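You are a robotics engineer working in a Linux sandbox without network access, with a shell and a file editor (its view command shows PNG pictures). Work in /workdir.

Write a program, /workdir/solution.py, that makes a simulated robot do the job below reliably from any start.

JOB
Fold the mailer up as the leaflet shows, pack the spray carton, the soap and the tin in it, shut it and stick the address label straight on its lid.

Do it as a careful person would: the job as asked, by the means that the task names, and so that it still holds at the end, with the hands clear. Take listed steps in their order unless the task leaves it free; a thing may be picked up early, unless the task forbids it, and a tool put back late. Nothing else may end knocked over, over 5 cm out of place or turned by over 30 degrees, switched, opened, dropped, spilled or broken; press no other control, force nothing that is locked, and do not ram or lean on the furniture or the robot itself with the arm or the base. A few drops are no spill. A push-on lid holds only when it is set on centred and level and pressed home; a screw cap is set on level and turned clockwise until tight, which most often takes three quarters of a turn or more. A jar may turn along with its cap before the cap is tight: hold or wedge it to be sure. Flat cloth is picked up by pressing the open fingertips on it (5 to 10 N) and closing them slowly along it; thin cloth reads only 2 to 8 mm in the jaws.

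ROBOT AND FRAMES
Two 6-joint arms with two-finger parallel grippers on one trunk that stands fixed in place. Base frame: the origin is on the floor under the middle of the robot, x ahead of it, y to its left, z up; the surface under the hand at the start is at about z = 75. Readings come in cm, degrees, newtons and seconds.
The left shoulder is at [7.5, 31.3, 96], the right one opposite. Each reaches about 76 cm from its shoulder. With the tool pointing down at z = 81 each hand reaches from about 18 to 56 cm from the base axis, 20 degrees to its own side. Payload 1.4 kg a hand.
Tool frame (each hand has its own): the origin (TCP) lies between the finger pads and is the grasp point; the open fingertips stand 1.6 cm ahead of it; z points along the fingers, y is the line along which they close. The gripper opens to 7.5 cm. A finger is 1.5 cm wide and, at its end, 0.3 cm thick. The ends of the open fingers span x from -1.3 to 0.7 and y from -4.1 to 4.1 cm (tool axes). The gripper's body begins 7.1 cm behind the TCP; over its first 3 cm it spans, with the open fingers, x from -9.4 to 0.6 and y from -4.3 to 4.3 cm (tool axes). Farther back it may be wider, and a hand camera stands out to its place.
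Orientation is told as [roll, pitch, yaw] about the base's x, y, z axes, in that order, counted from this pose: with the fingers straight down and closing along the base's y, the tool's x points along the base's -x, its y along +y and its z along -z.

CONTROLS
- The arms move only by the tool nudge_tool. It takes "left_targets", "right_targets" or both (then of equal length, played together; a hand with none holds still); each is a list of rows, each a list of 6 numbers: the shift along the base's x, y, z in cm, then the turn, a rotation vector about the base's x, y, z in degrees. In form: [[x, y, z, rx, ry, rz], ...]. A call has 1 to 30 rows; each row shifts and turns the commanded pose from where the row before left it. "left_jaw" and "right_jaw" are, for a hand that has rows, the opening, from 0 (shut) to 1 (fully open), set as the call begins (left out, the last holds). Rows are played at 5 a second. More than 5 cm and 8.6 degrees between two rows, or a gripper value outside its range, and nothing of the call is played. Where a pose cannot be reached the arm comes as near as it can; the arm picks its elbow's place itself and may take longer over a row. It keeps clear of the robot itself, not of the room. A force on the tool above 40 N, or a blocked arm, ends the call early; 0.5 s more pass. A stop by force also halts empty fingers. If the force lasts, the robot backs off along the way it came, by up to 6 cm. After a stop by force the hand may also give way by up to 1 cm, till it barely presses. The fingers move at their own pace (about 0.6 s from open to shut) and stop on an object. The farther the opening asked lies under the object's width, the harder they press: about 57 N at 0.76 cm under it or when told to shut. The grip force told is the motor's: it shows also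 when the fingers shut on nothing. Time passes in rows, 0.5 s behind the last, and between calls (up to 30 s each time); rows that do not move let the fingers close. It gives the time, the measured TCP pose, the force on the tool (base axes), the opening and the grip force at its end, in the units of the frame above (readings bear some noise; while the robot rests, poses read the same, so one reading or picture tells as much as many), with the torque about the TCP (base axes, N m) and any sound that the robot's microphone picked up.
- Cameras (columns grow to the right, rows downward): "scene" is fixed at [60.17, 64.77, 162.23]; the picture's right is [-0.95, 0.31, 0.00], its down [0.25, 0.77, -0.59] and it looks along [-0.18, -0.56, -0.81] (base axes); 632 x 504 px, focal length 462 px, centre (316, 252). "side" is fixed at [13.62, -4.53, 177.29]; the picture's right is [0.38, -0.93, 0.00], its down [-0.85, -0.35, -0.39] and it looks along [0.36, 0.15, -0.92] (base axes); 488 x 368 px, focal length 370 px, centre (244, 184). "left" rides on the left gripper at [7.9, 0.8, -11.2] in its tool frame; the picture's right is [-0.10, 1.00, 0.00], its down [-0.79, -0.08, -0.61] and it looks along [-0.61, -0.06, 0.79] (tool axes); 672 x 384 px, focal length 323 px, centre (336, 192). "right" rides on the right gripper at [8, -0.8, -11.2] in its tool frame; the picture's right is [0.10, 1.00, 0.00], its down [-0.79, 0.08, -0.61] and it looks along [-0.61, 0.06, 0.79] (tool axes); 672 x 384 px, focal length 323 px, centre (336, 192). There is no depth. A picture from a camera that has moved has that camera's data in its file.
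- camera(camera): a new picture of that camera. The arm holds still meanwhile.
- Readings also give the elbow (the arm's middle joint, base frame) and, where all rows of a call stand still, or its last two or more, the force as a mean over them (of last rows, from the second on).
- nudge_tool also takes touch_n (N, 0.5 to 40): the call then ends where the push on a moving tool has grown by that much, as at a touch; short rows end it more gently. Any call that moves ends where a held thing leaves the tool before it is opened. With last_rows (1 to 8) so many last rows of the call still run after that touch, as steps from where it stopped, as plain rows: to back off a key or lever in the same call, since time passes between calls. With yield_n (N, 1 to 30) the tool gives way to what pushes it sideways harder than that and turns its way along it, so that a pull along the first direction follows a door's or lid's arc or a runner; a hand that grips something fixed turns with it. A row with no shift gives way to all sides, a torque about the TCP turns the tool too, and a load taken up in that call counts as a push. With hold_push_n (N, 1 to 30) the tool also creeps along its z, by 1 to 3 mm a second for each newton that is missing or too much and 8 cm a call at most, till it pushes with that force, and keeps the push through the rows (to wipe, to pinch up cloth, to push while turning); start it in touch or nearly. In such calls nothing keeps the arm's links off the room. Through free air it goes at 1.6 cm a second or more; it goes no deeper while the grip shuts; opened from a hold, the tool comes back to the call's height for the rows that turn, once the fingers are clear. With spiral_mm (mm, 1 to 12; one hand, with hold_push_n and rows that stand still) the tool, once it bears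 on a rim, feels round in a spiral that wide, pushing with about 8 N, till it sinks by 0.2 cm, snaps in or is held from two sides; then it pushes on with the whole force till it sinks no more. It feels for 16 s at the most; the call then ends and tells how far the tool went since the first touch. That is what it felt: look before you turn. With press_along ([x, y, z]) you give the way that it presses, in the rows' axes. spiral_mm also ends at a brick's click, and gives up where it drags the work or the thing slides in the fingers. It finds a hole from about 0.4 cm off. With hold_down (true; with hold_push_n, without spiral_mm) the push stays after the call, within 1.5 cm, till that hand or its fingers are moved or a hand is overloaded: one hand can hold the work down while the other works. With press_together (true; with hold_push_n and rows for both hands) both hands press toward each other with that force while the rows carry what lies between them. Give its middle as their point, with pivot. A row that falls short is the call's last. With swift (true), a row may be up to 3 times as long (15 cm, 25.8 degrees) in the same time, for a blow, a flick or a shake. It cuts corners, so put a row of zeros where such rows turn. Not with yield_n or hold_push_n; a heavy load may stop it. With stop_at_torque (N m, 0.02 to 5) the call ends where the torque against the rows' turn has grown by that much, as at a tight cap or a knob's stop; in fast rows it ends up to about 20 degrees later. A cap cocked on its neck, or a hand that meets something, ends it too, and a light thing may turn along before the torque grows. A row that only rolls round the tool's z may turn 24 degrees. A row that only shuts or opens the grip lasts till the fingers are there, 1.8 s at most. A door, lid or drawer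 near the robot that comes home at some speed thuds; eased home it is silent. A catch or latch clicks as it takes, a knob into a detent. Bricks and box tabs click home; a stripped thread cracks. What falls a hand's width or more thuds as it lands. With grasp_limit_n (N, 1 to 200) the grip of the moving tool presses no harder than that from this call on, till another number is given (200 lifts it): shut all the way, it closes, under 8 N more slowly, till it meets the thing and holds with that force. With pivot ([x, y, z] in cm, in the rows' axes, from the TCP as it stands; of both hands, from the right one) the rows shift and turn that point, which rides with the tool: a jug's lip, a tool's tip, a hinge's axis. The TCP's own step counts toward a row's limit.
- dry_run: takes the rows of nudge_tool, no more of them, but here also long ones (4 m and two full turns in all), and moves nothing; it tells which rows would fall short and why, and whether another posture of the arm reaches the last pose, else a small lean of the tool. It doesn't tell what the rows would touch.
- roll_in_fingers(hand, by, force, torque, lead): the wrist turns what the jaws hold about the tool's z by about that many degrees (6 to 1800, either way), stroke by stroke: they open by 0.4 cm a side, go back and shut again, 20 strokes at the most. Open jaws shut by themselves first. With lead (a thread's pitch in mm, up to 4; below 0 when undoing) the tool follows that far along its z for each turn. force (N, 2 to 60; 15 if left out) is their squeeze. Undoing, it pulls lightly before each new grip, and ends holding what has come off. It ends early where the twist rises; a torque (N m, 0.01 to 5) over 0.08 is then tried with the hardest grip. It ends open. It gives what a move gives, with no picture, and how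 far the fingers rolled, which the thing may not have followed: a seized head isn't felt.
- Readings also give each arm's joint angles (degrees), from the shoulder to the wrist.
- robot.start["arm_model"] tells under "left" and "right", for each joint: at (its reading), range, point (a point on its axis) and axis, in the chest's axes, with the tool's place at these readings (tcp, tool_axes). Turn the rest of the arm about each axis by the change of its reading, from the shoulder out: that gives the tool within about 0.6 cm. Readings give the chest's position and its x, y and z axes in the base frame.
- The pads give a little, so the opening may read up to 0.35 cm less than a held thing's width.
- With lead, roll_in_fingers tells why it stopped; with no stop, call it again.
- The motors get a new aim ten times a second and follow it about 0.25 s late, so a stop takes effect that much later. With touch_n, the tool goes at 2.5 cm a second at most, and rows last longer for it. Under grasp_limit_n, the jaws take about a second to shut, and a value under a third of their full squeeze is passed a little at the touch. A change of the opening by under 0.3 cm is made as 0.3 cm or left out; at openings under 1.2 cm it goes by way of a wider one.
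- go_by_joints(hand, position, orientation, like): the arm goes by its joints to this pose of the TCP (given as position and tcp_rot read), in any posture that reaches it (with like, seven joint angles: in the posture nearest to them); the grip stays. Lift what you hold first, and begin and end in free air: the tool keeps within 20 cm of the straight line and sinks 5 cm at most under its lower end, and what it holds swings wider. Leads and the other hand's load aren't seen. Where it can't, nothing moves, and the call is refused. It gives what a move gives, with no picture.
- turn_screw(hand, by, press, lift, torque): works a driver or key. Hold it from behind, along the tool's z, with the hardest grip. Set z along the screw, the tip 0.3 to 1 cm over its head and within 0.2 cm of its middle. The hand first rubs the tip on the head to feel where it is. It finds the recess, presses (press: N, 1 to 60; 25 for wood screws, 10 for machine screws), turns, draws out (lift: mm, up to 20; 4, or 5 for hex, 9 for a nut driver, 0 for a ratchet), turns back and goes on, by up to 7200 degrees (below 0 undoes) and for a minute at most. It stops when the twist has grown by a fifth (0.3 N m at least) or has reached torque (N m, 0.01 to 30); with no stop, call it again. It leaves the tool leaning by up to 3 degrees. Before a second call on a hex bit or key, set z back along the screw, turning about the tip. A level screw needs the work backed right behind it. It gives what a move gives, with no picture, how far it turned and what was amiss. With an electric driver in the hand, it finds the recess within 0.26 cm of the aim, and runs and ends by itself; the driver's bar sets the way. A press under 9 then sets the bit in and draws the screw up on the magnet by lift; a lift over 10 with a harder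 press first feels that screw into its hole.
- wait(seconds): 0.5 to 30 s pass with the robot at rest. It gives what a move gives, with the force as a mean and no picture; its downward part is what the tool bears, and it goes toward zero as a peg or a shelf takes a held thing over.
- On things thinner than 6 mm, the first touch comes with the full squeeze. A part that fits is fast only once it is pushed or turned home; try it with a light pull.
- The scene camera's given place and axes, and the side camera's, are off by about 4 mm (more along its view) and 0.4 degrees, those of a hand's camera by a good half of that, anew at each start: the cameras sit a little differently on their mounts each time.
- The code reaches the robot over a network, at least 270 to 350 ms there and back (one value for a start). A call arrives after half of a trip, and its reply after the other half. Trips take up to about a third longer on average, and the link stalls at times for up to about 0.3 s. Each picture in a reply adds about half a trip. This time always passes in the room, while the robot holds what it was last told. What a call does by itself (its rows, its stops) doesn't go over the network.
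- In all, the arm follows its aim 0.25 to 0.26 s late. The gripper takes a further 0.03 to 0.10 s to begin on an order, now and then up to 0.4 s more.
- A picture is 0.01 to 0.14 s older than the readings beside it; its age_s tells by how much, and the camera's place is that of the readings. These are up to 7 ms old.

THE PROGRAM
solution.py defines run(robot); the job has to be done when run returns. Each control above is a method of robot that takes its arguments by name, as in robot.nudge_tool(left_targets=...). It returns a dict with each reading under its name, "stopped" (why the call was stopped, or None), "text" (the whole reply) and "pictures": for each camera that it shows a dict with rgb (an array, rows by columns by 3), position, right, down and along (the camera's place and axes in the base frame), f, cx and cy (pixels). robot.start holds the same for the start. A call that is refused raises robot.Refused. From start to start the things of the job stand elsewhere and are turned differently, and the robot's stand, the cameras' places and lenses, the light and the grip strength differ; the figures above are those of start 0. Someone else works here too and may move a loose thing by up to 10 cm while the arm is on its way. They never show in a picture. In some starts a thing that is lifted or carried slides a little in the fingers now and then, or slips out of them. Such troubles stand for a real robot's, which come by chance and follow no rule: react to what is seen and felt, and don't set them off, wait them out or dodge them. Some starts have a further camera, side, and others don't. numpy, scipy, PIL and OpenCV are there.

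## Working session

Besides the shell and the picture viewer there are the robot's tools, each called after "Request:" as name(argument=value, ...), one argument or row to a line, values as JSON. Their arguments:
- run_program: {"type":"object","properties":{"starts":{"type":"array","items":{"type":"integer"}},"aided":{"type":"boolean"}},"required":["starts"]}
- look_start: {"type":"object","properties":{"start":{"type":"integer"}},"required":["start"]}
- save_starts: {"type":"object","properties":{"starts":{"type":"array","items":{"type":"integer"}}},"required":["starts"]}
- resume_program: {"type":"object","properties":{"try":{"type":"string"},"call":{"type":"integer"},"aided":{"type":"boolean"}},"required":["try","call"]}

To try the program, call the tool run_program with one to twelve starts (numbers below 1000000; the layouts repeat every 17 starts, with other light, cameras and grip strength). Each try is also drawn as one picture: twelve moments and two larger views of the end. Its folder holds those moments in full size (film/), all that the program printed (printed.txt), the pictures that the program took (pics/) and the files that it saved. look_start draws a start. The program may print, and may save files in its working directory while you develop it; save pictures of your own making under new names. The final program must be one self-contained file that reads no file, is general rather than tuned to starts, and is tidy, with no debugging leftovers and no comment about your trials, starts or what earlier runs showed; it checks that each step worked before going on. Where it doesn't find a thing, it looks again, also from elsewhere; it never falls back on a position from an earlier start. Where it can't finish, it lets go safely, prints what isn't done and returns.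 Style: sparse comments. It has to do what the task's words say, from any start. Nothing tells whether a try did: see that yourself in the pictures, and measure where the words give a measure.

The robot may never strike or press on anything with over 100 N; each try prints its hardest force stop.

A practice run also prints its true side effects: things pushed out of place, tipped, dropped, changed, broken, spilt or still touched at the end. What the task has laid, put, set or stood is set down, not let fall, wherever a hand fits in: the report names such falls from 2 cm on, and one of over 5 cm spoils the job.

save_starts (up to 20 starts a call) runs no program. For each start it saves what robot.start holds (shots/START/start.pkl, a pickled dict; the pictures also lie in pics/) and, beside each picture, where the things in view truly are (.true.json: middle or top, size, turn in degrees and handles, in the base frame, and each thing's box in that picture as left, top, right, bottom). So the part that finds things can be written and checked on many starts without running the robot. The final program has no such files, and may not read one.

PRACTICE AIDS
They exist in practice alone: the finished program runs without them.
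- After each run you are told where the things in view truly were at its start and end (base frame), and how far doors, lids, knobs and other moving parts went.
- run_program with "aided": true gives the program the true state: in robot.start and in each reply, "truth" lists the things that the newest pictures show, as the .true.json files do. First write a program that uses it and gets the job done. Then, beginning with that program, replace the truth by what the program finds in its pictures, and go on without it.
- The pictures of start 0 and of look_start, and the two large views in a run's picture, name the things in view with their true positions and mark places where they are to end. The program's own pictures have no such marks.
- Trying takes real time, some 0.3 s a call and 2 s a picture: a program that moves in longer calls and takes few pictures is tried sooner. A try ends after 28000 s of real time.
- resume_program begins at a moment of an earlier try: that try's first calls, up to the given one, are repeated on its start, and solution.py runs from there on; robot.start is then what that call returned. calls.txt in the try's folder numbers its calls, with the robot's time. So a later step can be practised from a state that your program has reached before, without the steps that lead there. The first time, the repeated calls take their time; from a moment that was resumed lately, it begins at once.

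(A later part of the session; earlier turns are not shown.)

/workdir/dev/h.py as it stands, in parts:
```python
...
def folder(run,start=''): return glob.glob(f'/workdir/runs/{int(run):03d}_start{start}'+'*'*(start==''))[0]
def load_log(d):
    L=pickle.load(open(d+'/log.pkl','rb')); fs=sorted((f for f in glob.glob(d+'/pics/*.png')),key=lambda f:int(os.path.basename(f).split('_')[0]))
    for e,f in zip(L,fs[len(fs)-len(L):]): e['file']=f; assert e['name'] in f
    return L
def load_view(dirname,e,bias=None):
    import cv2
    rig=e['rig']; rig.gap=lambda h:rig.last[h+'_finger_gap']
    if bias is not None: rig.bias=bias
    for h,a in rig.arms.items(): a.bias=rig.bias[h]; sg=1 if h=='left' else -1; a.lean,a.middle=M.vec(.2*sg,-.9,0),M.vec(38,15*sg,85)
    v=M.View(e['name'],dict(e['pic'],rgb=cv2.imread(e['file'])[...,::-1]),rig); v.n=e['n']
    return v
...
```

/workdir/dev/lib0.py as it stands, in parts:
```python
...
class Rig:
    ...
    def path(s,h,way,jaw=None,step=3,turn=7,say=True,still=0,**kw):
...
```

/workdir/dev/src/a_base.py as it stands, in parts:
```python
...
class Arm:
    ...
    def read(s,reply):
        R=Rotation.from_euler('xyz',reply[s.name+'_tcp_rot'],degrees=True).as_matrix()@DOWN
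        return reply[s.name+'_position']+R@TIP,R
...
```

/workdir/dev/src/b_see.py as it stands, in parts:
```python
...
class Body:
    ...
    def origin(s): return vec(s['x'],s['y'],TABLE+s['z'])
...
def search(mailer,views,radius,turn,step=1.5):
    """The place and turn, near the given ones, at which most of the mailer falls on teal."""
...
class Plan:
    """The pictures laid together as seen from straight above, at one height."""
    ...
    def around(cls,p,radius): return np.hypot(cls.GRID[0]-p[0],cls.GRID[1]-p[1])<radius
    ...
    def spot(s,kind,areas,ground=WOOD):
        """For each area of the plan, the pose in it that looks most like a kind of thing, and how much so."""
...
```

```bash
cd /workdir; cat dev/src/e_pack.py dev/src/f_shut.py dev/src/g_label.py dev/src/h_job.py; python3 dev/o.py 111 90 l | tail -60
```

```text
# For each of the goods: its place in the box, the hand's lean along it, and the hand's turn as it lets go.
STOWAGE={Carton:(vec(2.6,2.6,1.25),10,tool(-90,17,-10)),Tin:(vec(-1.7,2.6,.75),20,tool(0,20)),Soap:(vec(-.3,-5.5,1.25),26,tool(0,26,-13))}

class Packer(Folder):
    """Lays the goods in the open box."""
    def grasp(s,thing):
        """The pose across a thing that comes closest to the lean it is stowed with and leaves the hand room."""
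        h,kind=HAND[thing.side],type(thing); p=thing.origin()+.45*Z; out=heading(p-vec(6,30*thing.side,0)); blocks=s.obstacles(kind)
        yaws=out+vec(0,-35,35,-70,70) if kind is Tin else thing['yaw']+vec(0,180)
        options=[(.04*less+.05*extra+.003*abs(wrap(yaw-out)+20*(kind is Carton)),spin(rz(out)@Y,-extra)@rz(yaw)@tool(0,STOWAGE[kind][1]-less))
                 for yaw in yaws for less in (0,8,16) for extra in (0,6,12,18)]
        best=(-9,)
        for cost,R in sorted(options,key=lambda option:option[0]):
            if 1.5-cost<best[0]: break
            room=s.rooms(h,[(at,R) for at in (p,p+5*Z,overlook(p,R)+TABLE*Z)],7.5,blocks).min()
            best=max(best,(room-cost-3*(room<.1),R),key=lambda option:option[0])
        return p-TABLE*Z,best[1]
    def holds(s,kind): return abs(s.gap(HAND[kind.side])-kind.size[1])<.7
    def pick(s,kind):
        h=HAND[kind.side]; thing=s.approach(kind,s.grasp,7.5); p,R=s.grasp(thing)
        s.go(h,(p+2.5*Z,R),p,step=1.2); s.grip(h,0,20); s.go(h,p+3.3*Z,step=1.2); s.adopt(s.mailer); s.carrier=h
        return s.holds(kind)
    def stow(s,kind):
        h,side=HAND[kind.side],kind.side; p,_,R=STOWAGE[kind]; over=s.world(vec(p[0]-1,p[1],11.5)); start=s.arms[h].goal[0]
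        ways=[[s.world(vec(-2,v*side,z)) for z in (3.8,11.5)] for v in (20,25)]
        ways+=[[s.world(vec(7,28*side,3.8))]+ways[0]]+[way+[s.world(vec(-3,16*side,12))] for way in s.roundabout(h,over)]
        s.travel(h,over,s.axes@R,kind.size[1],s.obstacles(kind),ways,kind.size[0]/2)
        if not s.holds(kind): return False
        s.locate(); s.go(h,(p+vec(-.3,0,7),R),p+2*Z,step=2,free=True); s.go(h,p-.2*Z,step=.5,still=1); held=s.holds(kind)
        s.grip(h,kind.size[1]+.7); s.go(h,p+3*Z,p+vec(-.5,0,9),vec(-3,p[1]+3*side,13),step=2)
        return held
    def lies_inside(s,kind):
        h=HAND[kind.side]; s.hover(h,s.aim(h)[0]*[1,1,0]+13*Z,(vec(-4,12*kind.side,13),tool(0,15)),(vec(-2,2*kind.side,11),tool(0,25)),jaw=7.5)
        return Plan(s.look(h,*s.fixed),kind.size[2]+.3).spot(kind,[Plan.around(s.origin,9)],TEAL)[0][1]>.45
    def pack(s,kind):
        for _ in range(5):
            s.slide(kind,2); packed=s.pick(kind) and (s.stow(kind) or s.lies_inside(kind))
            s.carrier=None
            if packed: del s.things[kind]
            s.park(kind.side)
            if packed: return
            s.find(kind,s.look(*s.fixed,HAND[kind.side]),s.things[kind])
        raise Failed(f'the {kind.name} could not be packed')
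def on_lid(lid,tuck,along,v,off=.2):
    """A point off the outside of the lid (along below 0) or of its tuck flap, counted from the crease between them."""
    corner=vec(5.64,v,7.04)+spin(Y,-lid)@Z*10.97
    return corner+spin(Y,-lid-(tuck if along>0 else 0))@vec(off,0,along)

class Closer(Packer):
    """Folds the lid's flaps and shuts it."""
    def hold_lid(s,side):
        h=HAND[side]; R=tool(-90*side,0,-52*side); p=vec(5.64,3.4*side,16.8)
        s.hover(h,(vec(3,20*side,19),R),vec(5.64,11*side,19.5),jaw=5); s.go(h,vec(5.64,6*side,18.7),p,step=1.5,free=True)
        if not s.pinch(h): return False
        s.bear_down(h,6); return True
    def leave_lid(s,side):
        h=HAND[side]; s.go(h,s.aim(h)); s.grip(h,4.7); s.go(h,vec(5.64,6*side,18.7),vec(5.64,11*side,19.5),vec(7,19*side,19))
    def fold_wing(s,side):
        """Sweep a wing round with one finger and squeeze it toward the lid, which the other hand holds."""
        h,other=HAND[side],HAND[-side]; R=tool(-90*side,0,-55*side); r=4.2
        def finger(angle,gap=4.7,share=1,radius=r):
            Q=rz(side*angle); force=Q@X*-share*torque(max(angle,0),10)/radius*vec(angle<90,1,0)
            return vec(5.64,8.7*side,13.6)+Q@vec(.2,radius*side,0)+X*gap/2,R,force
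        s.hover(h,finger(-12,radius=10),finger(-20),jaw=4.7)
        s.go(h,*[finger(a) for a in (0,20,40,60,80,100,115)],step=.8,still=1,brace=other)
        for a in (138,163):
            gap=r*sind(a)-.2*cosd(a)+.15; s.go(h,finger(a,gap),jaw=gap,step=.6,still=1,brace=other)
        s.go(h,finger(163,7.5,0)[0]-X*(7.5-gap),jaw=7.5,step=1,brace=other,still=1)
        s.go(h,s.aim(h)[0]+9*side*Y,vec(3,18*side,18)); s.mailer.pose['wing',side]=87
    def fold_wings(s):
        for side in SIDES:
            if not s.hold_lid(-side): return False
            if side<0: s.leave_lid(side)
            s.locate(); s.fold_wing(side); s.locate()
        s.leave_lid(1); s.park(); mailer=s.locate({('wing',side):(0,87,105) for side in SIDES})
        return min(mailer['wing',side] for side in SIDES)>70
    def crease_tuck(s):
        """Pinch the tuck flap and turn it down, bending the lid back, while the other hand holds the front wall."""
        h,other='right','left'; spot=vec(-5.64,5.5,5.6)
        def pinch(lid,tuck,share=1,back=0):
            R=tool(90,lid+tuck,40); force=(torque(tuck,16.6)+torque(-lid,17.4))/11*share
            return on_lid(lid,tuck,4.5,-2,0)-R[:,2]*back,R,spin(Y,-lid)@X*force
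        s.hover(other,(vec(-5,17,15),tool(-90,0,-45)),spot+vec(0,2,5),jaw=4); s.go(other,spot,step=1.5,free=True)
        if not s.pinch(other): return False
        s.bear_down(other,8); mailer=s.locate(); lid,tuck=(mailer['lid'],mailer['tuck']) if mailer['tuck']>15 else (0,0)
        s.hover(h,(vec(3,-17,22),pinch(0,15)[1]),pinch(lid,tuck+4,0,6),jaw=4.5); s.go(h,pinch(lid,tuck,0),step=1.5)
        if not s.pinch(h): return False
        s.go(h,*[pinch(0,a) for a in np.linspace(tuck,70,8)[1:]],turn=5,still=1,brace=other)
        for a in (15,30,45): s.go(h,pinch(7-a,71+a),pinch(-a,78+a),step=.7,still=1,brace=other)
        s.wait(15)
        s.go(h,*[pinch(*step) for step in ((-32,108,.6),(-18,92,.3),(-5,76,0),(5,71,-.2))],step=.8,turn=5,still=1,brace=other)
        s.grip(h,3); s.go(h,pinch(3,71,0,4),(vec(-3,-6,24),tool(90,35,25)))
        s.go(other,s.aim(other)); s.grip(other,3.5); s.go(other,spot+vec(0,1,4),vec(-5,17,13)); s.park(1)
        return s.locate({'lid':(-30,-12,12),'tuck':(0,74,96)})['tuck']>50
    def shut(s):
        """Bring the lid down with the tuck flap drawn in between the right hand's fingers, then press it home with the left."""
        h,other,v='right','left',-4
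        def finger(lid,tuck,gap,du=0,down=0):
            R=tool(90,du,35); force=spin(Y,-lid)@X*-torque(lid+12,17.4)/7*(gap<5)-down*Z
            return on_lid(lid,tuck,4.2,v)-R[:,1]*gap/2,R,force
        def above(du,gap,off):
            R=tool(90,du,35); return on_lid(66,0,-3.5,v,off)+R[:,1]*gap/2,R
        def pressing(lid,force=0,off=.2): return on_lid(lid,0,-3,6,off),tool(-90,0,-35),spin(Y,-lid)@X*-force
        def onward(lid): return min(max(lid,s.mailer['lid']+(lid+8)/3),66)
        p,R,_=finger(s.mailer['lid'],s.mailer['tuck'],5.6,5); s.hover(h,(p+2.5*Z,R),p+Z,jaw=5.6)
        for lid,tuck,down in ((-5,82,1),(3,92,2),(12,103,3)): s.go(h,finger(onward(lid),tuck,5.6,max(onward(lid)-25,0),down),step=.7,still=1)
        s.go(h,finger(onward(22),120,4.4,max(onward(22)-25,0),1),jaw=4.4,step=.6,still=1)
        s.go(h,*[finger(lid,120,4.4,lid-25,1) for lid in map(onward,(30,40,50,57,66))],step=.6,turn=3,still=1)
        s.locate({'lid':68,'tuck':112},[other])
        s.hover(other,pressing(66,0,5),pressing(66,0,1.5),jaw=0); s.go(other,pressing(68,3),step=.5,still=1)
        s.go(h,above(5,5,.7),jaw=5,turn=4,still=1); s.go(h,above(0,6,5),(vec(-3,-20,15),tool(70,0,35)),jaw=6)
        for lid,force in ((77,4),(86,5),(90,10),(90,18)): s.go(other,pressing(lid,force),step=.5,still=1)
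        s.wait(15); s.go(other,pressing(90),pressing(90,0,6))
        s.mailer.pose['tuck']=88; s.park()
        return s.locate({'lid':(18,90,90)})['lid']>82
LABEL_V,LID_TOP,PINCH=-1.9,7.2,2.7

class Sticker(Label):
    """The label off its feeder, placed by the spot where it is pinched."""
    shape=[rectangle(8,6)+PINCH*X]

class Labeller(Closer):
    """Peels the label off its feeder and sticks it on the lid."""
    def label_grasp(s,label):
        """How the right hand can pinch the label's free end, and then lay it on the lid: its turn to the label, roll and lean."""
        R,blocks=label.axes(),s.obstacles(Label); p=label.origin()+R@vec(-PINCH,0,7.5); best=(-9,)
        for turn,roll,du in ((turn,roll,du) for du in (62,48) for turn in (0,-20,20,-35,35,-50) for roll in (90,-90)):
            taking,laying=R@rz(turn)@tool(roll,du),s.axes@rz(turn)@tool(roll,68)
            room=min(*s.rooms('right',[(p+R@d,taking) for d in (ZERO,vec(-4,0,3),vec(1.3,0,6))],3,blocks),
                     *s.rooms('right',[(s.world(vec(u,LABEL_V,z)),laying) for u,z in ((-PINCH,12),(-6,9))],3,blocks[:4]))
            best=max(best,(room-abs(turn)/100-(62-du)/30-.2*(roll<0),turn,roll,du))
        if best[0]<-.5: raise Failed('the label is out of reach')
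        return best[1:]
    def peel(s):
        """Pinch the label's free end and lift it off the feeder; tell the hand's turn to it, and its roll."""
        h='right'; s.hover(h,s.aim(h)[0]*[1,1,0]+16*Z)
        for _ in range(4):
            label=s.things[Label]; p=label.origin()+label.axes()@vec(-5,0,15); p[0]=max(p[0],29)
            s.travel(h,p,reaching(-1,p,label['yaw'],15),7.5,s.obstacles(),s.roundabout(h,p),jaw=7.5)
            label=s.find(Label,s.look(h),label); turn,roll,du=s.label_grasp(label)
            R=label.axes()@rz(turn)@tool(roll,du); p=label.origin()+label.axes()@vec(-4-PINCH,0,10.5)
            s.travel(h,p,R,3,s.obstacles(),[[],[p+4*Z],[p+vec(3,0,7)]],jaw=3)
            was,label=label,s.find(Label,s.look(h),label)
            if norm(label.origin()-was.origin())<1.5: break
        s.frame(label['x'],label['y'],label['yaw'])
        s.hover(h,(vec(-2.5-PINCH,0,7.5),rz(turn)@tool(roll,du))); s.go(h,vec(-PINCH,0,7.5),step=1,free=True); s.grip(h,0,20)
        s.go(h,vec(.4-PINCH,0,9.5),step=.5); s.go(h,vec(1.3-PINCH,0,12),vec(1.3-PINCH,0,13.5),step=.7); s.adopt(s.mailer); s.carrier=h
        return turn,roll
    def see_label(s,views,p,pitch):
        """The label near a place of the mailer's frame, or None."""
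        x,y,z=s.world(p)-TABLE*Z; spread=dict(x=1,y=1,z=.3,yaw=8,pitch=.4*pitch+1)
        fits=[fit(Sticker(x=x,y=y,z=z,yaw=s.mailer['yaw']+turn,pitch=pitch),views,spread) for turn in (0,-14,14)]
        label=max(fits,key=lambda label:label.support[0])
        return label if label.support[0]>25 else None
    def take_label(s):
        """Bring the label over the lid, and turn and shift the hand till the label hangs straight over its place."""
        h,other='right','left'; over=vec(-PINCH,LABEL_V,LID_TOP+4.5)
        for _ in range(3):
            turn,roll=s.peel(); p=s.world(over)
            s.travel(h,p,s.axes@rz(turn)@tool(roll,68),0,s.obstacles(Label),[[],[s.world(vec(0,-14,14))]])
            s.hover(other,(vec(2,12,16),tool(-90)),vec(2,5,16),jaw=7.5); s.locate()
            for _ in range(3):
                label=s.see_label(s.look(other,*s.fixed),s.tip(h),22)
                if label is None: break
                p,R=s.aim(h); miss,skew=(s.local(label.origin())-over)*[1,1,0],label['yaw']-s.mailer['yaw']
                if norm(miss)<.5 and abs(skew)<2: return
                s.go(h,(p-miss,rz(-skew)@R),still=1)
            else: return
            s.carrier=None; s.park(1)
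        raise Failed('the label did not come off its feeder')
    def stick_label(s):
        """Lay the label on the lid, hold its far end down, slide the fingers off it and press it on all over."""
        h,other='right','left'; held=s.aim(h)[0]*[1,1,0]+LID_TOP*Z
        def at(u,z=0,v=0): return vec(u,LABEL_V+v,LID_TOP+z)
        s.go(h,held+vec(.2,0,3),free=True); s.go(h,held+vec(.2,0,2),held+vec(.05,0,1),held+.4*Z,step=.4)
        s.hover(other,(at(2.3,5,3),tool(-90,0,-35)),at(2.3,1.5),jaw=0); s.go(other,at(2.3),(at(2.3),None,-8*Z),step=.5,still=2)
        s.go(h,held+.9*Z,jaw=1,still=2,grasp_limit_n=200); s.go(h,held+vec(-1.3,0,.9),step=.3); s.go(h,held+vec(-3.8,0,1.5),step=.6)
        s.carrier=None; s.go(h,(vec(-4,-14,16),tool(0,10,30)),step=3,turn=8)
        for u in (2.3,0,-2.6):
            s.go(other,s.aim(other)[0],s.aim(other)[0]+1.5*Z,at(u,1.5),jaw=0,step=1); s.go(other,at(u),(at(u),None,-8*Z),step=.6,still=2)
        s.withdraw(other,7); s.park(); s.locate(); label=s.see_label(s.look(*s.arms,*s.fixed),at(-PINCH),0)
        if label is None or abs(label['yaw']-s.mailer['yaw'])>5: raise Failed('the label does not lie straight on the lid')
class Job(Labeller):
    def steps(s):
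        """What is to be done, in order: each part of the job with its steps and their arguments."""
        return [('finding the things',[(s.survey,)]),
                ('making room',[(s.clear_table,),(s.drag,)]),
                ('creasing the mailer',[(s.raise_flaps,1),(s.raise_flaps,-1),(s.insist,s.crease_back),(s.insist,s.fold_front)]),
                ('rolling in the side walls',[(s.insist,s.bar_walls),(s.roll_wall,-1),(s.seat_wall,-1),(s.unbar,),(s.roll_wall,1),(s.seat_wall,1),(s.leave_walls,)]),
                *[(f'packing the {kind.name}',[(s.pack,kind)]) for kind in GOODS],
                ('shutting the lid',[(s.place_box,SHUTTING),(s.insist,s.fold_wings),(s.insist,s.crease_tuck),(s.insist,s.shut)]),
                ('sticking the label on',[(s.take_label,),(s.stick_label,)])]

def run(robot):
    job=Job(robot); parts=job.steps()
    try:
        while parts:
            for step,*arguments in parts[0][1]: step(*arguments)
            parts.pop(0)
        print('The mailer is folded, packed, shut and labelled.')
    except Exception as trouble:
        print(f'Stopped: {trouble}. Not done: {", ".join(name for name,_ in parts)}.')
        with contextlib.suppress(Exception): job.let_go()
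== insist bar_walls call 235 t 412 | front=71 lbear=91 lfear=104 rfear=103 rtop=5 @41.6,10.6,0
 @240 L116 at [41.8 11 0.4] err [0.2 0.4 0.4] 853 0.88 lfear:90/104 rfear:95/103
 @267 L148 at [40.6 18.1 0.2] err [0.1 0.4 0.2] 669 0.95 lfear:90/103 rfear:95/103
 @281 L172 at [40.7 18.2 0.3] err [0.1 0.4 0.3] 512 0.8 lfear:90/102 rfear:95/103 | F 88.6/87.6 B 89.8/90.6
 @286 L172 at [40.7 18.1 0.2] err [0.1 0.3 0.2] 532 0.8 lfear:90/101 rfear:95/103 | F 88.6/86.0 B 87.5/87.9
== roll_wall -1 call 286 t 485 | back=88 front=86 lbear=89 lfear=101 @40.6,17.8,0
== seat_wall -1 call 297 t 510 | back=86 front=89 lfear=99 rfear=91 rinn=63 rout=90 rtop=98 @41.0,17.8,1
 !! 312 ['heard: click, click']
== unbar call 316 t 544 | back=84 front=91 rinn=90 rtop=91 @41.4,17.8,1
 @321 L183 at [41.5 18.2 1.5] err [0.1 0.4 0.5] 691 0.82 lfear:90/99
 @328 L183 at [42.6 9.7 0.4] err [0.2 0.5 0.4] 721 0.89 lfear:90/99
== roll_wall 1 call 328 t 559 | back=86 lbear=93 @42.4,9.2,0
== seat_wall 1 call 339 t 583 | lbear=90 lfear=90 linn=66 lout=89 ltop=96 @42.6,8.9,0
 !! 346 ['heard: click, click']
== leave_walls call 350 t 601 | back=89 linn=90 ltop=90 @42.5,9.5,-1
 @359 L230 at [41.4 10 -0.8] err [0.2 0.3 0.2] 1072 0.83
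== pack spray carton call 359 t 610 | @41.2,9.7,-1
 @362 spray [30.3 48.5 123.3] err [0.2 0.2 0.3] 148 0.66
 @364 spray [30.4 48.7 123.3] err [0.3 0.4 0.3] 168 0.83
 @372 L29 at [41.4 10 -0.8] err [0.2 0.3 0.2] 786 0.8
== pack tin call 377 t 658 | front=89 @41.3,9.7,-1
 @380 tin [55 34.6 0] err [0.5 0.2 -0] 36 1.0
 @382 tin [55.1 34.6 -0.1] err [0.6 0.2 -0] 36 1.0
 @390 L29 at [41.4 10 -0.6] err [0.1 0.3 0.4] 901 0.79
== pack soap call 395 t 688 | @41.3,9.7,-1
 @398 soap [27.3 -19.5 94] err [0.1 0.4 -0] 139 0.8
 @400 soap [27.4 -19.4 93.5] err [0.2 0.5 -0.5] 133 0.77
 !! 404 ['stopped in row 14 (right hand): the held thing left the tool; the commanded pose is now the measured one']
== place_box (41, 1) call 410 t 717 | @41.3,9.7,-1
 @415 L235 at [41.4 10 -0.6] err [0.1 0.3 0.4] 797 0.83
 @427 L230 at [41.1 1 -0.6] err [0.1 0.4 0.4] 975 0.82
== insist fold_wings call 427 t 741 | rtop=88 @41.0,0.6,-1
 @435 L31 at [41.1 0.9 -0.4] err [0.2 0.2 0.6] 853 0.81
 @445 L31 at [41 1.1 0.6] err [0.2 0.3 0.6] 720 0.82
 @456 L31 at [41 1.1 -0.4] err [0.2 0.4 -0.4] 958 0.85
 @466 L31 at [40.6 0.9 -0.7] err [0.1 0.3 0.3] 769 0.79
 @474 L32 at [40.7 1 -0.4] err [0.2 0.4 -0.4] 813 0.77
== insist crease_tuck call 474 t 812 | lwin=87 rwin=86 @40.5,0.6,0
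 @482 L42 at [40.6 1 -0.2] err [0.1 0.4 -0.2] 630 0.77
 @501 L51 at [40.9 0.9 -0.1] err [0.4 0.4 -0.1] 842 0.76
== insist shut call 501 t 876 | lid=-6 tuck=70 @40.5,0.5,0
 @510 L66 at [41 1 0.5] err [0.2 0.3 0.5] 669 0.93
 @525 L72 at [40.8 1 -0.4] err [0.1 0.5 -0.4] 1034 0.83 lid:114/91
== take_label call 525 t 934 | lid=91 lwin=89 rwin=89 tuck=88 @40.7,0.5,0
 @528 addre [35.8 -26.6 -6.6] err [0.1 0.4 -0.6] 70 1.0
 @530 addre [35.4 -26.2 -6] err [-0.3 0.8 -0] 57 1.0
 @541 L46 at [40.7 0.9 -0.3] err [0 0.4 -0.3] 621 0.78 lid:118/91
 label 544 (array([0.1, -2.5, 10.4]), np.float64(-2.6), 24, 73, 0.72) true (array([0.1, -2.2, 10.2]), -3.0)
 label 548 (array([0 , -1.6, 10.8]), np.float64(-2.0), 27, 72, 0.71) true (array([0 , -1.4, 10.6]), 0.0)
 label 552 (array([-0.2, -1.9, 10.8]), np.float64(-2.0), 29, 76, 0.78) true (array([-0.3, -1.6, 10.7]), 2.0)
== stick_label call 553 t 973 | @40.7,0.5,0
 !! 561 ['right hand out of reach, approached as far as the arm can: row 6 (row 6: the arm would meet the other arm; short by 0.4 cm and 3.0 degrees)']
 !! 564 ['left hand out of reach, approached as far as the arm can: row 8 (row 8: the arm would meet the other arm; short by 0.5 cm and 0.0 degrees)']
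 !! 565 ['left hand out of reach, approached as far as the arm can: row 1 (row 1: the arm would meet the other arm; short by 1.2 cm and 0.0 degrees)']
 !! 566 ['left hand out of reach, approached as far as the arm can: row 5 (row 5: the arm would meet the other arm; short by 1.0 cm and 0.0 degrees)']
 !! 567 ['left hand out of reach, approached as far as the arm can: row 1 (row 1: the arm would meet the other arm; short by 0.8 cm and 1.0 degrees)']
 !! 569 ['right hand out of reach, approached as far as the arm can: row 2 (row 2: the arm would meet the other arm; short by 0.8 cm and 2.0 degrees)']
 @573 L66 at [40.8 0.7 0.5] err [0.2 0.2 0.5] 793 0.78 lid:123/91
 label 577 (array([-0.4, -1.9, 7.1]), np.float64(3.4), -1, 160, 0.96) true (array([-0.3, -2 , 7.1]), 4.0)
== end call 577 t 1003 real 1790 | @40.6,0.5,0
```

```bash
cd /workdir; python3 dev/o.py 111 90 395:410 v; python3 dev/o.py 111 100 | grep -n "pack soap"; python3 dev/o.py 111 100 l | sed -n '/pack soap/,/place_box/p'; ls runs/111_start90/pics | sed -n '1,400p' | tail -90 | head -40 | tr '\n' ' '
```

```text
### 111_start90
#395 L93 l [-6.2 21.9 18] e [-0.2 -0.1 -0.1] F [-5 -1 -3] g 5.32 |
== pack soap call 395 t 688 | @41.3,9.7,-1
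#396 L67 r [-5.7 -22 18] e [0.1 0 0.8] F [0 0 0] g 2.59 |
#397 L133 r [27.4 -22.9 12.5] e [0.1 0.1 0.6] F [1 1 1] g 7.45 |
 @398 soap [27.3 -19.5 94] err [0.1 0.4 -0] 139 0.8
#399 L47 r [27.3 -19.5 4.9] e [-0 0.1 0.1] F [0 0 2] g 7.45 |
 @400 soap [27.4 -19.4 93.5] err [0.2 0.5 -0.5] 133 0.77
#401 L21 r [27.4 -19.4 0.5] e [-0.1 0.2 -0.1] F [-1 0 2] g 7.45 |
#402 grip r 4.62 16.1
#403 L21 r [27.4 -19.4 3.7] e [-0 -0.1 -0] F [0 0 -3] g 4.62 |
 !! 404 ['stopped in row 14 (right hand): the held thing left the tool; the commanded pose is now the measured one']
#405 L133 r [-1.3 -5.5 11.5] e [-0.2 -0.1 -0.4] F [-5 -8 0] g 0.0 |
#406 L33 r [-2 -2 11] e [-0.3 -0.2 -0.3] F [-4 -8 -2] g 7.51 |
#410 L93 r [-5.8 -22.1 18] e [0.7 -0 0.4] F [4 3 1] g 7.51 |
== place_box (41, 1) call 410 t 717 | @41.3,9.7,-1
20:== pack soap call 396 t 668 | @41.4,2.8,-1
== pack soap call 396 t 668 | @41.4,2.8,-1
 @399 soap [38.8 -31.1 84.3] err [0 0.2 0.3] 130 0.82
 @401 soap [39 -31.1 84.3] err [0.2 0.2 0.3] 132 0.84
 !! 405 ['stopped in row 9 (right hand): the held thing left the tool; the commanded pose is now the measured one']
== place_box (41, 1) call 411 t 694 | @41.4,2.8,-1
480_right.json 480_right.png 488_scene.json 488_scene.png 489_side.json 489_side.png 490_left.json 490_left.png 491_right.json 491_right.png 498_scene.json 498_scene.png 499_side.json 499_side.png 500_left.json 500_left.png 501_right.json 501_right.png 506_scene.json 506_scene.png 507_side.json 507_side.png 508_left.json 508_left.png 509_right.json 509_right.png 514_scene.json 514_scene.png 515_side.json 515_side.png 516_left.json 516_left.png 517_right.json 517_right.png 534_scene.json 534_scene.png 535_side.json 535_side.png 536_left.json 536_left.png 
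```

```bash
cd /workdir; cat > /tmp/p1.py <<'E'
import sys; sys.path.insert(0,'/workdir/dev')
import h,cv2,numpy as np
M=h.M
out=[]
for st in (90,100):
    d=h.folder(111,st); L=h.load_log(d)
    import re
    txt=open(d+'/o.txt').read()
    a=int(re.search(r'pack soap call (\d+)',txt)[1]); b=int(re.search(r'place_box.*call (\d+)',txt)[1])
    es=[e for e in L if a<e['n']<=b]
    print([(e['n'],e['name']) for e in es])
    es=es[-3:]
    V=[h.load_view(d,e) for e in es]
    m=es[-1]['mailer']
    P=M.Plan(V,2.0)
    print(P.spot(M.Soap,[M.Plan.around(m.origin(),9)],M.TEAL)[0][1], es[-1]['T'].get('soap'))
    row=[cv2.resize(cv2.imread(e['file']),(560,360)) for e in es]
    out.append(np.hstack(row))
cv2.imwrite('/tmp/m.png',np.vstack(out))
E
python3 /tmp/p1.py
```

```text
[(398, 'right'), (400, 'right'), (407, 'right'), (408, 'scene'), (409, 'side')]
0.6399456641312985 {'name': 'soap', 'centre': [37.7, -11.7, 75.8], 'size': [7.0, 4.6, 1.7], 'yaw': -172.0, 'tilt': 0, 'foot_top_z': [75.0, 76.7]}
[(399, 'right'), (401, 'right'), (408, 'right'), (409, 'scene'), (410, 'side')]
0.6146916761307204 {'name': 'soap', 'centre': [38.9, -24.3, 75.8], 'size': [7.0, 4.6, 1.7], 'yaw': -138.0, 'tilt': 0, 'foot_top_z': [75.0, 76.7]}
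```

View /tmp/m.png

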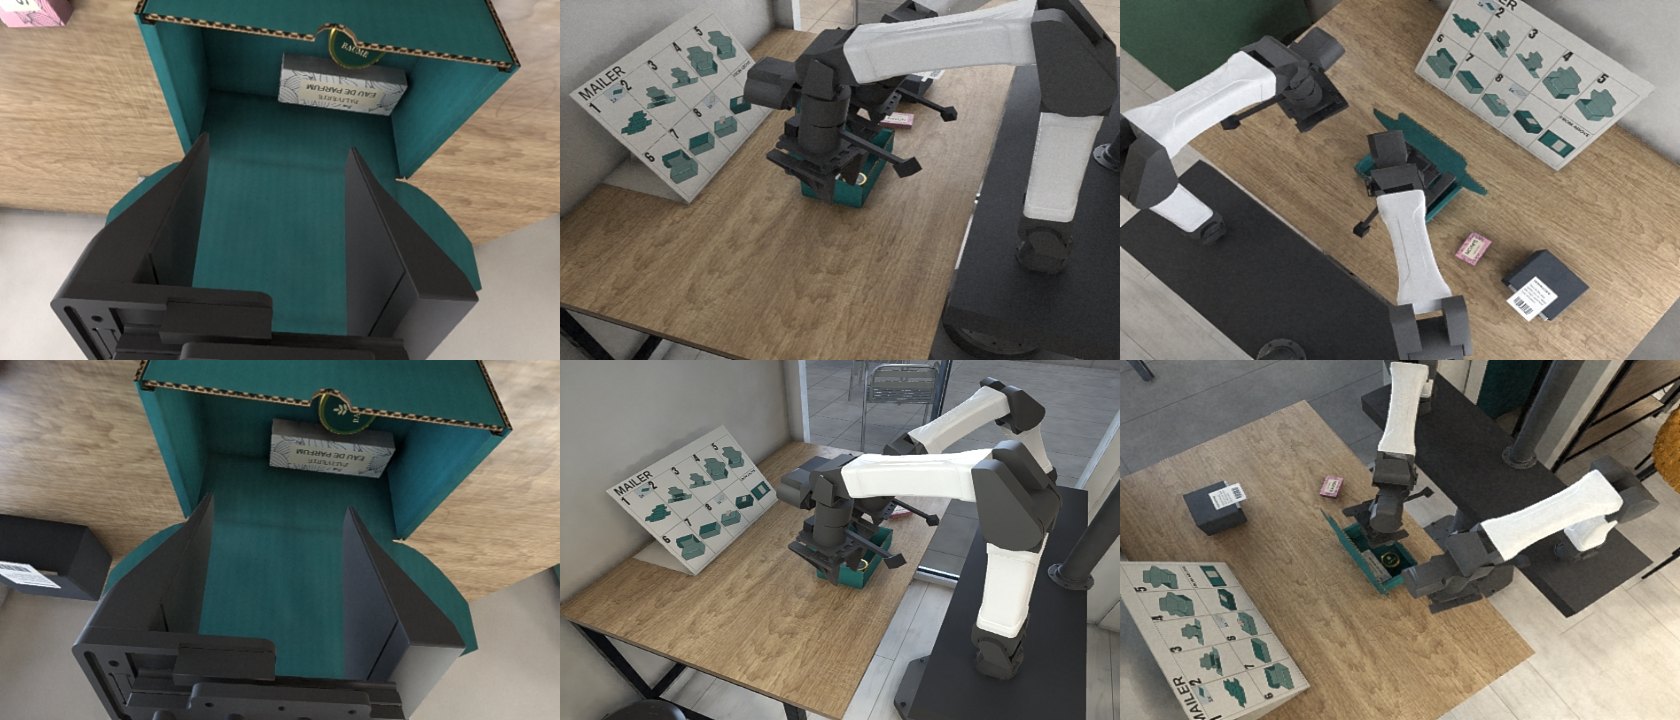

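```bash
cd /workdir; python3 dev/o.py 111 96 v | sed -n '/take_label/,$p'; python3 dev/o.py 111 97 l | tail -32
```

```text
== take_label call 542 t 951 | lid=92 rwin=89 tuck=88 @40.4,0.7,0
#543 L21 r [-5.7 -22 16] e [0.1 0.3 -0.3] F [1 0 2] g 6.05 |
#544 L133 r [-7.5 -31.9 15] e [0 -0.4 0] F [4 0 0] g 7.49 |
 @545 addre [37.6 -31 0.3] err [-0.2 0.2 0.3] 70 1.0
#546 L133 r [-9.2 -31.9 10.5] e [0 0.2 -0.3] F [0 0 2] g 2.94 |
 @547 addre [37.5 -30.8 0.2] err [-0.3 0.4 0.2] 52 0.98
#548 L31 r [-5.2 -0 7.5] e [-0.2 -0.2 -0.2] F [-2 0 2] g 2.94 |
#549 L31 r [-2.7 -0 7.5] e [0.1 0.2 -0] F [-2 2 2] g 2.94 |
#550 grip r 0.03 26.0
#551 L32 r [-2.3 -0 9.5] e [-0 -0 0.3] F [-1 0 -4] g 0.03 |
#552 L32 r [-1.4 -0 13.5] e [-0.1 -0.1 0.2] F [0 1 -2] g 0.03 |
#553 L133 r [-2.7 -1.9 11.7] e [-0.4 -0.2 0] F [0 -8 0] g 0.03 |
#554 L46 l [2 5 16] e [-0.9 0 -0.3] F [-7 5 -2] g 7.49 |
 @558 L46 at [40.3 0.8 -0.4] err [-0.1 0.1 -0.4] 678 0.81 rwin:83/89 tuck:83/88
 label 561 (array([-0.8, -2.3, 10.7]), np.float64(-4.0), 22, 59, 0.58) true (array([-0.7, -2.3, 10.4]), -4.0)
#562 L52 r [-2.1 -1.6 11.7] e [-0.2 0.4 0.1] F [0 6 -2] g 0.03 |
 label 565 (array([0.4, -1.8, 10.3]), np.float64(-14.6), 36, 52, 0.65) true (array([0.2, -1.4, 10.4]), 0.0)
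#566 L52 r [-3 -2.2 11.7] e [0.1 0.4 0.3] F [0 5 -1] g 0.03 |
 label 569 (array([-0.1, -1.7, 10.5]), np.float64(1.3), 36, 57, 0.56) true (array([-0.6, -1.4, 10.8]), 15.0)
== stick_label call 569 t 988 | @40.4,0.7,0
#570 L60 r [-2.8 -2.2 10.2] e [0.2 0.1 0.1] F [-1 1 3] g 0.03 |
#571 L60 r [-3 -2.2 7.6] e [-0.2 0 -0] F [0 0 2] g 0.03 |
#572 L61 l [2.3 -1.9 8.7] e [0.3 0 -0.1] F [-5 2 0] g 0.0 |
#573 L61 l [2.3 -1.9 7.2] e [0.3 -0.8 -0] F [0 0 8] g 0.0 |
#574 L62 r [-3 -2.2 8.1] e [-0.2 -0.1 0.1] F [1 2 -2] g 1.02 | lid=91
#575 L62 r [-4.3 -2.2 8.1] e [0 -0 0.1] F [1 0 -1] g 1.02 |
#576 L62 r [-6.8 -2.2 8.7] e [0.1 0.2 0.3] F [1 0 -2] g 1.02 |
 !! 577 ['right hand out of reach, approached as far as the arm can: row 6 (row 6: the arm would meet the other arm; short by 0.9 cm and 7.0 degrees)']
#577 L63 r [-5.7 -6.1 11.4] e [0 0 0] F [0 0 -2] g 1.02 |
#578 L65 l [2.3 -1.9 8.7] e [-0.2 -0.6 0.2] F [-1 0 -2] g 0.0 |
#579 L65 l [2.3 -1.9 7.2] e [0.1 -0.2 -0.1] F [2 0 12] g 0.0 |
#580 L65 l [-0 -1.9 8.7] e [0.8 -0.2 0.3] F [5 -3 1] g 0.0 |
 !! 581 ['left hand out of reach, approached as far as the arm can: row 1 (row 1: the arm would meet the other arm; short by 1.4 cm and 1.0 degrees)']
#581 L65 l [0.6 -2.2 8.8] e [0 0 0] F [5 -2 0] g 0.0 |
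 !! 582 ['left hand out of reach, approached as far as the arm can: row 5 (row 5: the arm would meet the other arm; short by 0.8 cm and 0.0 degrees)']
#582 L65 l [0.9 -1.9 9.6] e [0 0 0] F [9 -2 -2] g 0.0 |
 !! 583 ['left hand out of reach, approached as far as the arm can: row 1 (row 1: the arm would meet the other arm; short by 0.6 cm and 1.0 degrees)']
#583 L65 l [0.8 -1.9 9.6] e [0 0 0] F [8 -2 -2] g 0.0 |
#584 L66 l [0.4 2.1 15.4] e [-1 -0.3 1.1] F [-3 1 -2] g 0.0 |
 !! 585 ['left hand out of reach, approached as far as the arm can: row 2 (row 2: the arm would meet the other arm; short by 2.2 cm and 8.0 degrees)', 'right hand out of reach, approached as far as the arm can: row 2 (row 2: the arm would meet the other arm; short by 1.9 cm and 5.0 degrees)']
#585 L93 l [-1.3 2 16.5] e [0 0 0] F [0 1 -2] g 0.0 |
#585 L93 r [-5.4 -6.4 13] e [0 0 0] F [2 3 0] g 1.02 |
 @589 L66 at [40.4 0.8 -0.5] err [0 0.1 -0.5] 854 0.8 rwin:82/89
 label 593 (array([-0.9, -2 , 7.1]), np.float64(15.1), -1, 174, 1.0) true (array([-0.7, -2 , 7]), 15.0)
== EXC call 593 Failed('the label does not lie straight on the lid') ['stick_label:67'] | @40.4,0.7,0
### 111_start97
== survey call 0 t 0 | @28.2,0.6,15
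 @20 spray [36.3 25.8 157.2] err [-0.2 -0.1 0.2] 1054 0.9
 @20 tin [35.7 42 1.2] err [-0.2 -0.2 -0] 159 0.91
 @20 soap [49.4 -15.3 119.3] err [-0.3 0.1 0.3] 1114 0.9
 @20 addre [34.9 -30.1 -12] err [-0.3 0.2 0] 296 0.97
== clear_table call 20 t 22 | @28.2,0.6,15
 @22 spray [36.2 25.7 156.8] err [-0.3 -0.2 -0.2] 122 0.68
 @24 spray [36.2 25.7 157.1] err [-0.3 -0.2 0.1] 118 0.77
 @28 spray [49.2 44.8 4.2] err [0.4 -0.2 0.2] 89 0.52
 @31 tin [35.9 42 0.1] err [-0 -0.2 -0] 36 1.0
 @33 tin [35.9 41.8 -0.2] err [-0 -0.4 -0] 35 1.0
 @37 tin [29.3 41.9 0] err [-0.1 -0.3 -0] 36 1.0
 @40 soap [49.5 -15.2 119.2] err [-0.2 0.2 0.2] 117 0.87
 @42 soap [49.6 -15.1 119.2] err [-0.1 0.3 0.2] 115 0.86
 @46 soap [53.7 -17 115.1] err [0 0.3 -0.9] 111 0.83
== drag call 47 t 77 | @28.2,0.6,15
 @52 L81 at [28 0.6 14.9] err [-0.2 -0 -0.1] 721 0.9
 @60 L81 at [30.4 5.7 8.1] err [-0.2 0 0.1] 826 0.99
 @65 L81 at [30.5 5.7 8.2] err [-0.1 0 0.2] 824 1.0
 @73 L81 at [30.6 7.4 5] err [-0.2 -0 -0] 806 0.99
 @78 L81 at [30.6 7.4 5] err [-0.2 -0 -0] 856 0.99
 @86 L81 at [30.6 7.4 4.9] err [-0.2 -0 -0.1] 810 0.99
 @91 L81 at [30.6 7.4 4.9] err [-0.2 -0 -0.1] 857 0.99
== EXC call 94 Failed('the mailer would not slide') ['drag:87'] | @30.8,7.4,5
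```

```bash
cd /workdir; python3 dev/o.py 111 99 v | sed -n '/bar_walls/,$p' | cut -c1-150 | sed -n '18,100p'
```

```text
#242 grip r 0.2 49.8 @=(41.9, 2.3, 1, 2) lbear=89
#243 L128 l [4 9.4 5.3] e [-0.3 -0.1 -0.1] F [4 -1 -2] g 0.2 | @=(41.6, 2.3, 1, 2)
#243 L128 r [4 -9.4 5.3] e [-0.3 0.1 0.1] F [4 2 0] g 0.2 |
#244 L226 l [3.3 9.6 5.3] e [-0.5 -0.1 -0.2] F [1 1 -2] g 0.2 | @=(40.7, 2.5, 1, 1)
#244 L226 r [3.2 -9.2 5.3] e [-0.4 0 -0] F [3 1 -1] g 0.2 |
#245 L128 l [2.3 9.4 4.4] e [-0.5 -0.1 -0.3] F [2 0 9] g 0.2 | @=(40.6, 2.4, 1, 0) lbear=88
#245 L128 r [2.3 -9.4 4.4] e [-0.6 -0 -0.4] F [-1 -1 8] g 0.2 |
#246 L146 r [2.3 -9.4 4.4] e [-0.6 -0.1 -0.3] F [-2 -2 2] g 0.2 |
#247 grip r 2.0 0.1
#248 L147 r [3.3 -9.4 5.3] e [-0.1 -0.1 0.3] F [-3 -2 -1] g 2.0 | back=91
#249 grip r 0.17 50.1
#250 L147 r [3.3 -9.4 5.3] e [-0.3 0.1 0.1] F [-2 0 9] g 0.17 |
#251 L123 l [2.3 9.4 4.4] e [-0.5 -0.2 -0.3] F [-2 2 1] g 0.2 |
#252 grip l 3.5 0.1
#253 L124 l [0.3 16.4 13.4] e [0 -0 0.1] F [-4 0 -2] g 3.5 |
#254 L148 l [-7 15 15] e [0.5 -0 0.6] F [2 0 -1] g 7.5 |
 @258 L148 at [40.7 2.8 0.5] err [0.1 0.4 -0.5] 769 0.95
#259 L150 l [-1.4 4 8] e [0.1 -0.2 0.3] F [0 1 3] g 7.5 |
#260 L151 l [-1.4 4 6.6] e [0 -0.3 0.6] F [0 0 11] g 7.5 | front=70 lfear=111
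#261 L156 l [-1 4 6.6] e [0.6 -0.2 0.4] F [-1 -3 13] g 6.67 | front=82 lfear=110 lid=-2
#262 L156 l [-0.6 4 6.3] e [0.6 -0.1 0.4] F [-1 -3 18] g 5.83 | front=89 lbear=89 lfear=109
#263 L156 l [-0.5 4 6.2] e [0.5 -0.1 0.3] F [0 -2 18] g 5.47 | front=91 lfear=108
#264 L157 l [-0.5 4 6.2] e [0.3 0.1 0.1] F [0 -2 23] g 5.47 | lbear=90 lfear=107
#265 L123 r [4.1 -9.2 5.3] e [0 0 0.4] F [1 2 0] g 0.17 | front=92
#266 grip r 3.48 0.0 lid=-1
#267 L124 r [2.1 -16.2 14.3] e [-0.2 -0.1 -0.1] F [-2 0 -2] g 3.48 | @=(40.5, 2.4, 1, 0) back=90
 @271 L172 at [40.7 2.9 0.5] err [0.2 0.5 0.5] 660 0.96 lfear:98/107 front:86/92 | F 85.9/92.5 B 89.1/90.0
#272 L170 l [-0.5 3.9 6.2] e [0.3 0.1 0.2] F [0 -2 23] g 5.5 | @=(40.5, 2.4, 0, 0)
#273 L170 l [-0.5 3.9 6.2] e [0.4 0 0.2] F [0 -1 22] g 5.5 |
#274 L170 l [-0.5 3.9 6.2] e [0.5 -0 0.3] F [-2 -3 22] g 5.5 |
#275 L170 l [-0.5 3.9 6.2] e [0.5 -0 0.3] F [-2 -2 22] g 5.5 |
#276 L170 l [-0.5 3.9 6.2] e [0.5 -0.1 0.3] F [-2 -1 22] g 5.53 |
#277 L170 l [-0.5 3.9 6.2] e [0.6 -0.1 0.3] F [-1 -2 22] g 5.53 |
#278 L170 l [-0.5 3.9 6.2] e [0.6 -0.1 0.3] F [-3 -2 21] g 5.53 |
#279 L170 l [-0.5 3.9 6.2] e [0.7 -0.1 0.3] F [-4 -2 22] g 5.53 |
#280 L170 l [-0.5 3.9 6.2] e [0.6 -0.1 0.3] F [-2 -1 21] g 5.53 |
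 @284 L172 at [40.7 2.9 0.4] err [0.2 0.5 0.4] 701 0.96 lfear:98/107 front:86/92 | F 85.9/92.5 B 88.6/89.6
== roll_wall -1 call 284 t 471 | back=90 front=92 lfear=107 @40.5,2.4,0
#285 L190 r [-0.5 -26 1.2] e [0.1 -0.2 0.4] F [0 0 2] g 0.0 | @=(40.5, 2.5, 0, 0)
#286 L192 r [-0.5 -22.3 2.3] e [-0.2 -0.1 -0.1] F [4 -1 -3] g 0.0 | rinn=26 rout=2 rtop=6
#287 L192 r [-0.5 -19.9 1.6] e [0.2 -0.3 -0.1] F [0 -5 4] g 0.0 | rinn=42 rout=0 rtop=12
#288 L196 r [-0.5 -12.8 9.4] e [-0 -0.5 -0.1] F [-4 -3 1] g 0.0 | rinn=31 rout=60 rtop=10
#289 L197 r [-0.5 -14 8.8] e [0.2 -0.1 0.2] F [2 1 1] g 7.5 | rinn=29 rout=77 rtop=8
#290 L198 r [-0.5 -8.4 6.1] e [0.1 -0.2 0] F [-3 -3 2] g 7.5 | rbear=91 rinn=46 rout=90 rtop=50
#291 L199 r [-0.5 -7.5 5.1] e [0.1 0.2 0.1] F [-3 -3 2] g 5.8 | front=91 lbear=89 rinn=55 rtop=57
#292 L199 r [-0.5 -7.7 4.2] e [0.1 0.2 0.2] F [-3 -2 4] g 4.6 | back=91 rinn=66 rtop=61
#293 L200 r [3 -8.2 3.6] e [-1.1 0.4 -0.4] F [0 0 2] g 3.83 | @=(40.6, 2.5, 1, 0) lfear=106 rfear=98 rinn=88 rtop=59
#294 L201 r [3 -9.5 3.2] e [-0.3 0.2 -0.1] F [0 3 0] g 1.07 | rfear=91 rinn=116 rtop=62
#295 grip r 0.9 8.0 rbear=90 rfear=90 rinn=118
== seat_wall -1 call 295 t 496 | rfear=90 rinn=118 rout=90 rtop=62 @40.6,2.5,1
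#296 L206 r [3 -9.5 3.2] e [-0.3 0.1 -0] F [0 1 1] g 0.9 |
#297 grip r 0.82 49.8
#298 L208 r [3 -9.5 3.2] e [-0.3 0.1 -0.1] F [1 6 -1] g 0.9 |
#299 L209 r [3 -9.5 2] e [-0.4 0.1 -0.4] F [-1 4 18] g 0.9 | rinn=116 rtop=64
#300 L212 r [3 -9.5 2] e [-0.1 0.2 -0.1] F [-4 -2 9] g 0.9 |
#301 grip r 2.4 0.1 rinn=106 rout=89 rtop=61
#302 L212 r [3 -9.5 2] e [-0.4 1.1 -0.4] F [-1 -1 17] g 2.45 | rinn=93 rtop=73
#303 L213 r [3 -9.5 2.2] e [-0.2 0.6 -0.3] F [0 1 1] g 2.4 | rinn=95
#304 L206 r [3 -9.5 3.2] e [-0.2 0.6 0.1] F [-1 0 0] g 2.42 | rinn=102 rtop=62
#305 grip r 0.82 49.8 rinn=116 rout=90 rtop=64
#306 L208 r [3 -9.5 3.2] e [-0.1 0.1 0.1] F [2 4 0] g 0.9 | rtop=63
#307 L209 r [3 -9.5 2] e [-0.3 0.1 -0.5] F [-1 3 18] g 0.93 | rinn=112 rtop=68
#308 L212 r [3 -9.5 2] e [0 0.2 -0] F [-2 -2 7] g 0.93 |
#309 grip r 2.42 0.0 rinn=101 rout=89 rtop=66
#310 L212 r [3 -9.5 2] e [-0.2 1 -0.3] F [-2 -3 16] g 2.45 | rinn=92 rtop=74
#311 L213 r [3 -9.5 2.2] e [-0 0.7 -0.3] F [2 4 -1] g 2.42 | rinn=94
#312 L206 r [3 -9.5 3.2] e [-0 0.6 0.1] F [-1 0 -3] g 2.42 | rinn=101 rtop=62
#313 grip r 0.82 50.3 rinn=116 rout=90 rtop=64
#314 L208 r [3 -9.5 3.2] e [-0 0.1 0.2] F [0 3 0] g 0.9 |
#315 L209 r [3 -9.5 2] e [-0.2 0.1 -0.4] F [1 3 16] g 0.93 | rinn=112 rtop=68
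#316 L212 r [3 -9.5 2] e [0.2 0.2 -0] F [-2 -2 4] g 0.93 |
#317 grip r 2.42 0.1 rinn=102 rout=89 rtop=66
#318 L212 r [3 -9.5 2] e [-0.1 0.9 -0.3] F [1 -1 16] g 2.45 | rinn=94 rtop=74
#319 L213 r [3 -9.5 2.2] e [-0.1 0.6 -0.3] F [2 2 1] g 2.42 | rinn=96 rtop=73
#320 L206 r [3 -9.5 3.2] e [-0.1 0.5 0] F [0 0 -2] g 2.42 | rinn=102 rtop=63
#321 grip r 0.82 50.0 rinn=116 rout=90 rtop=64
#322 L208 r [3 -9.5 3.2] e [-0.1 0.1 0.1] F [-1 2 2] g 0.9 |
#323 L209 r [3 -9.5 2] e [-0.3 0.1 -0.5] F [0 4 18] g 0.93 | back=90 rinn=112 rtop=68
#324 L212 r [3 -9.5 2] e [0.1 0.2 -0] F [-1 -1 7] g 0.93 |
#325 grip r 2.42 0.0 @=(40.7, 2.5, 1, 0) rinn=102 rout=89 rtop=66
#326 L212 r [3 -9.5 2] e [-0.1 0.9 -0.4] F [-1 -2 17] g 2.45 | back=91 rinn=93 rtop=74
#327 L213 r [3 -9.5 2.2] e [-0 0.6 -0.3] F [3 2 -2] g 2.42 | @=(40.6, 2.5, 1, 0) back=90 lbear=88 rinn=94
#328 L206 r [3 -9.5 3.2] e [-0.2 0.3 -0] F [2 3 -2] g 2.42 | rinn=102 rtop=64
```

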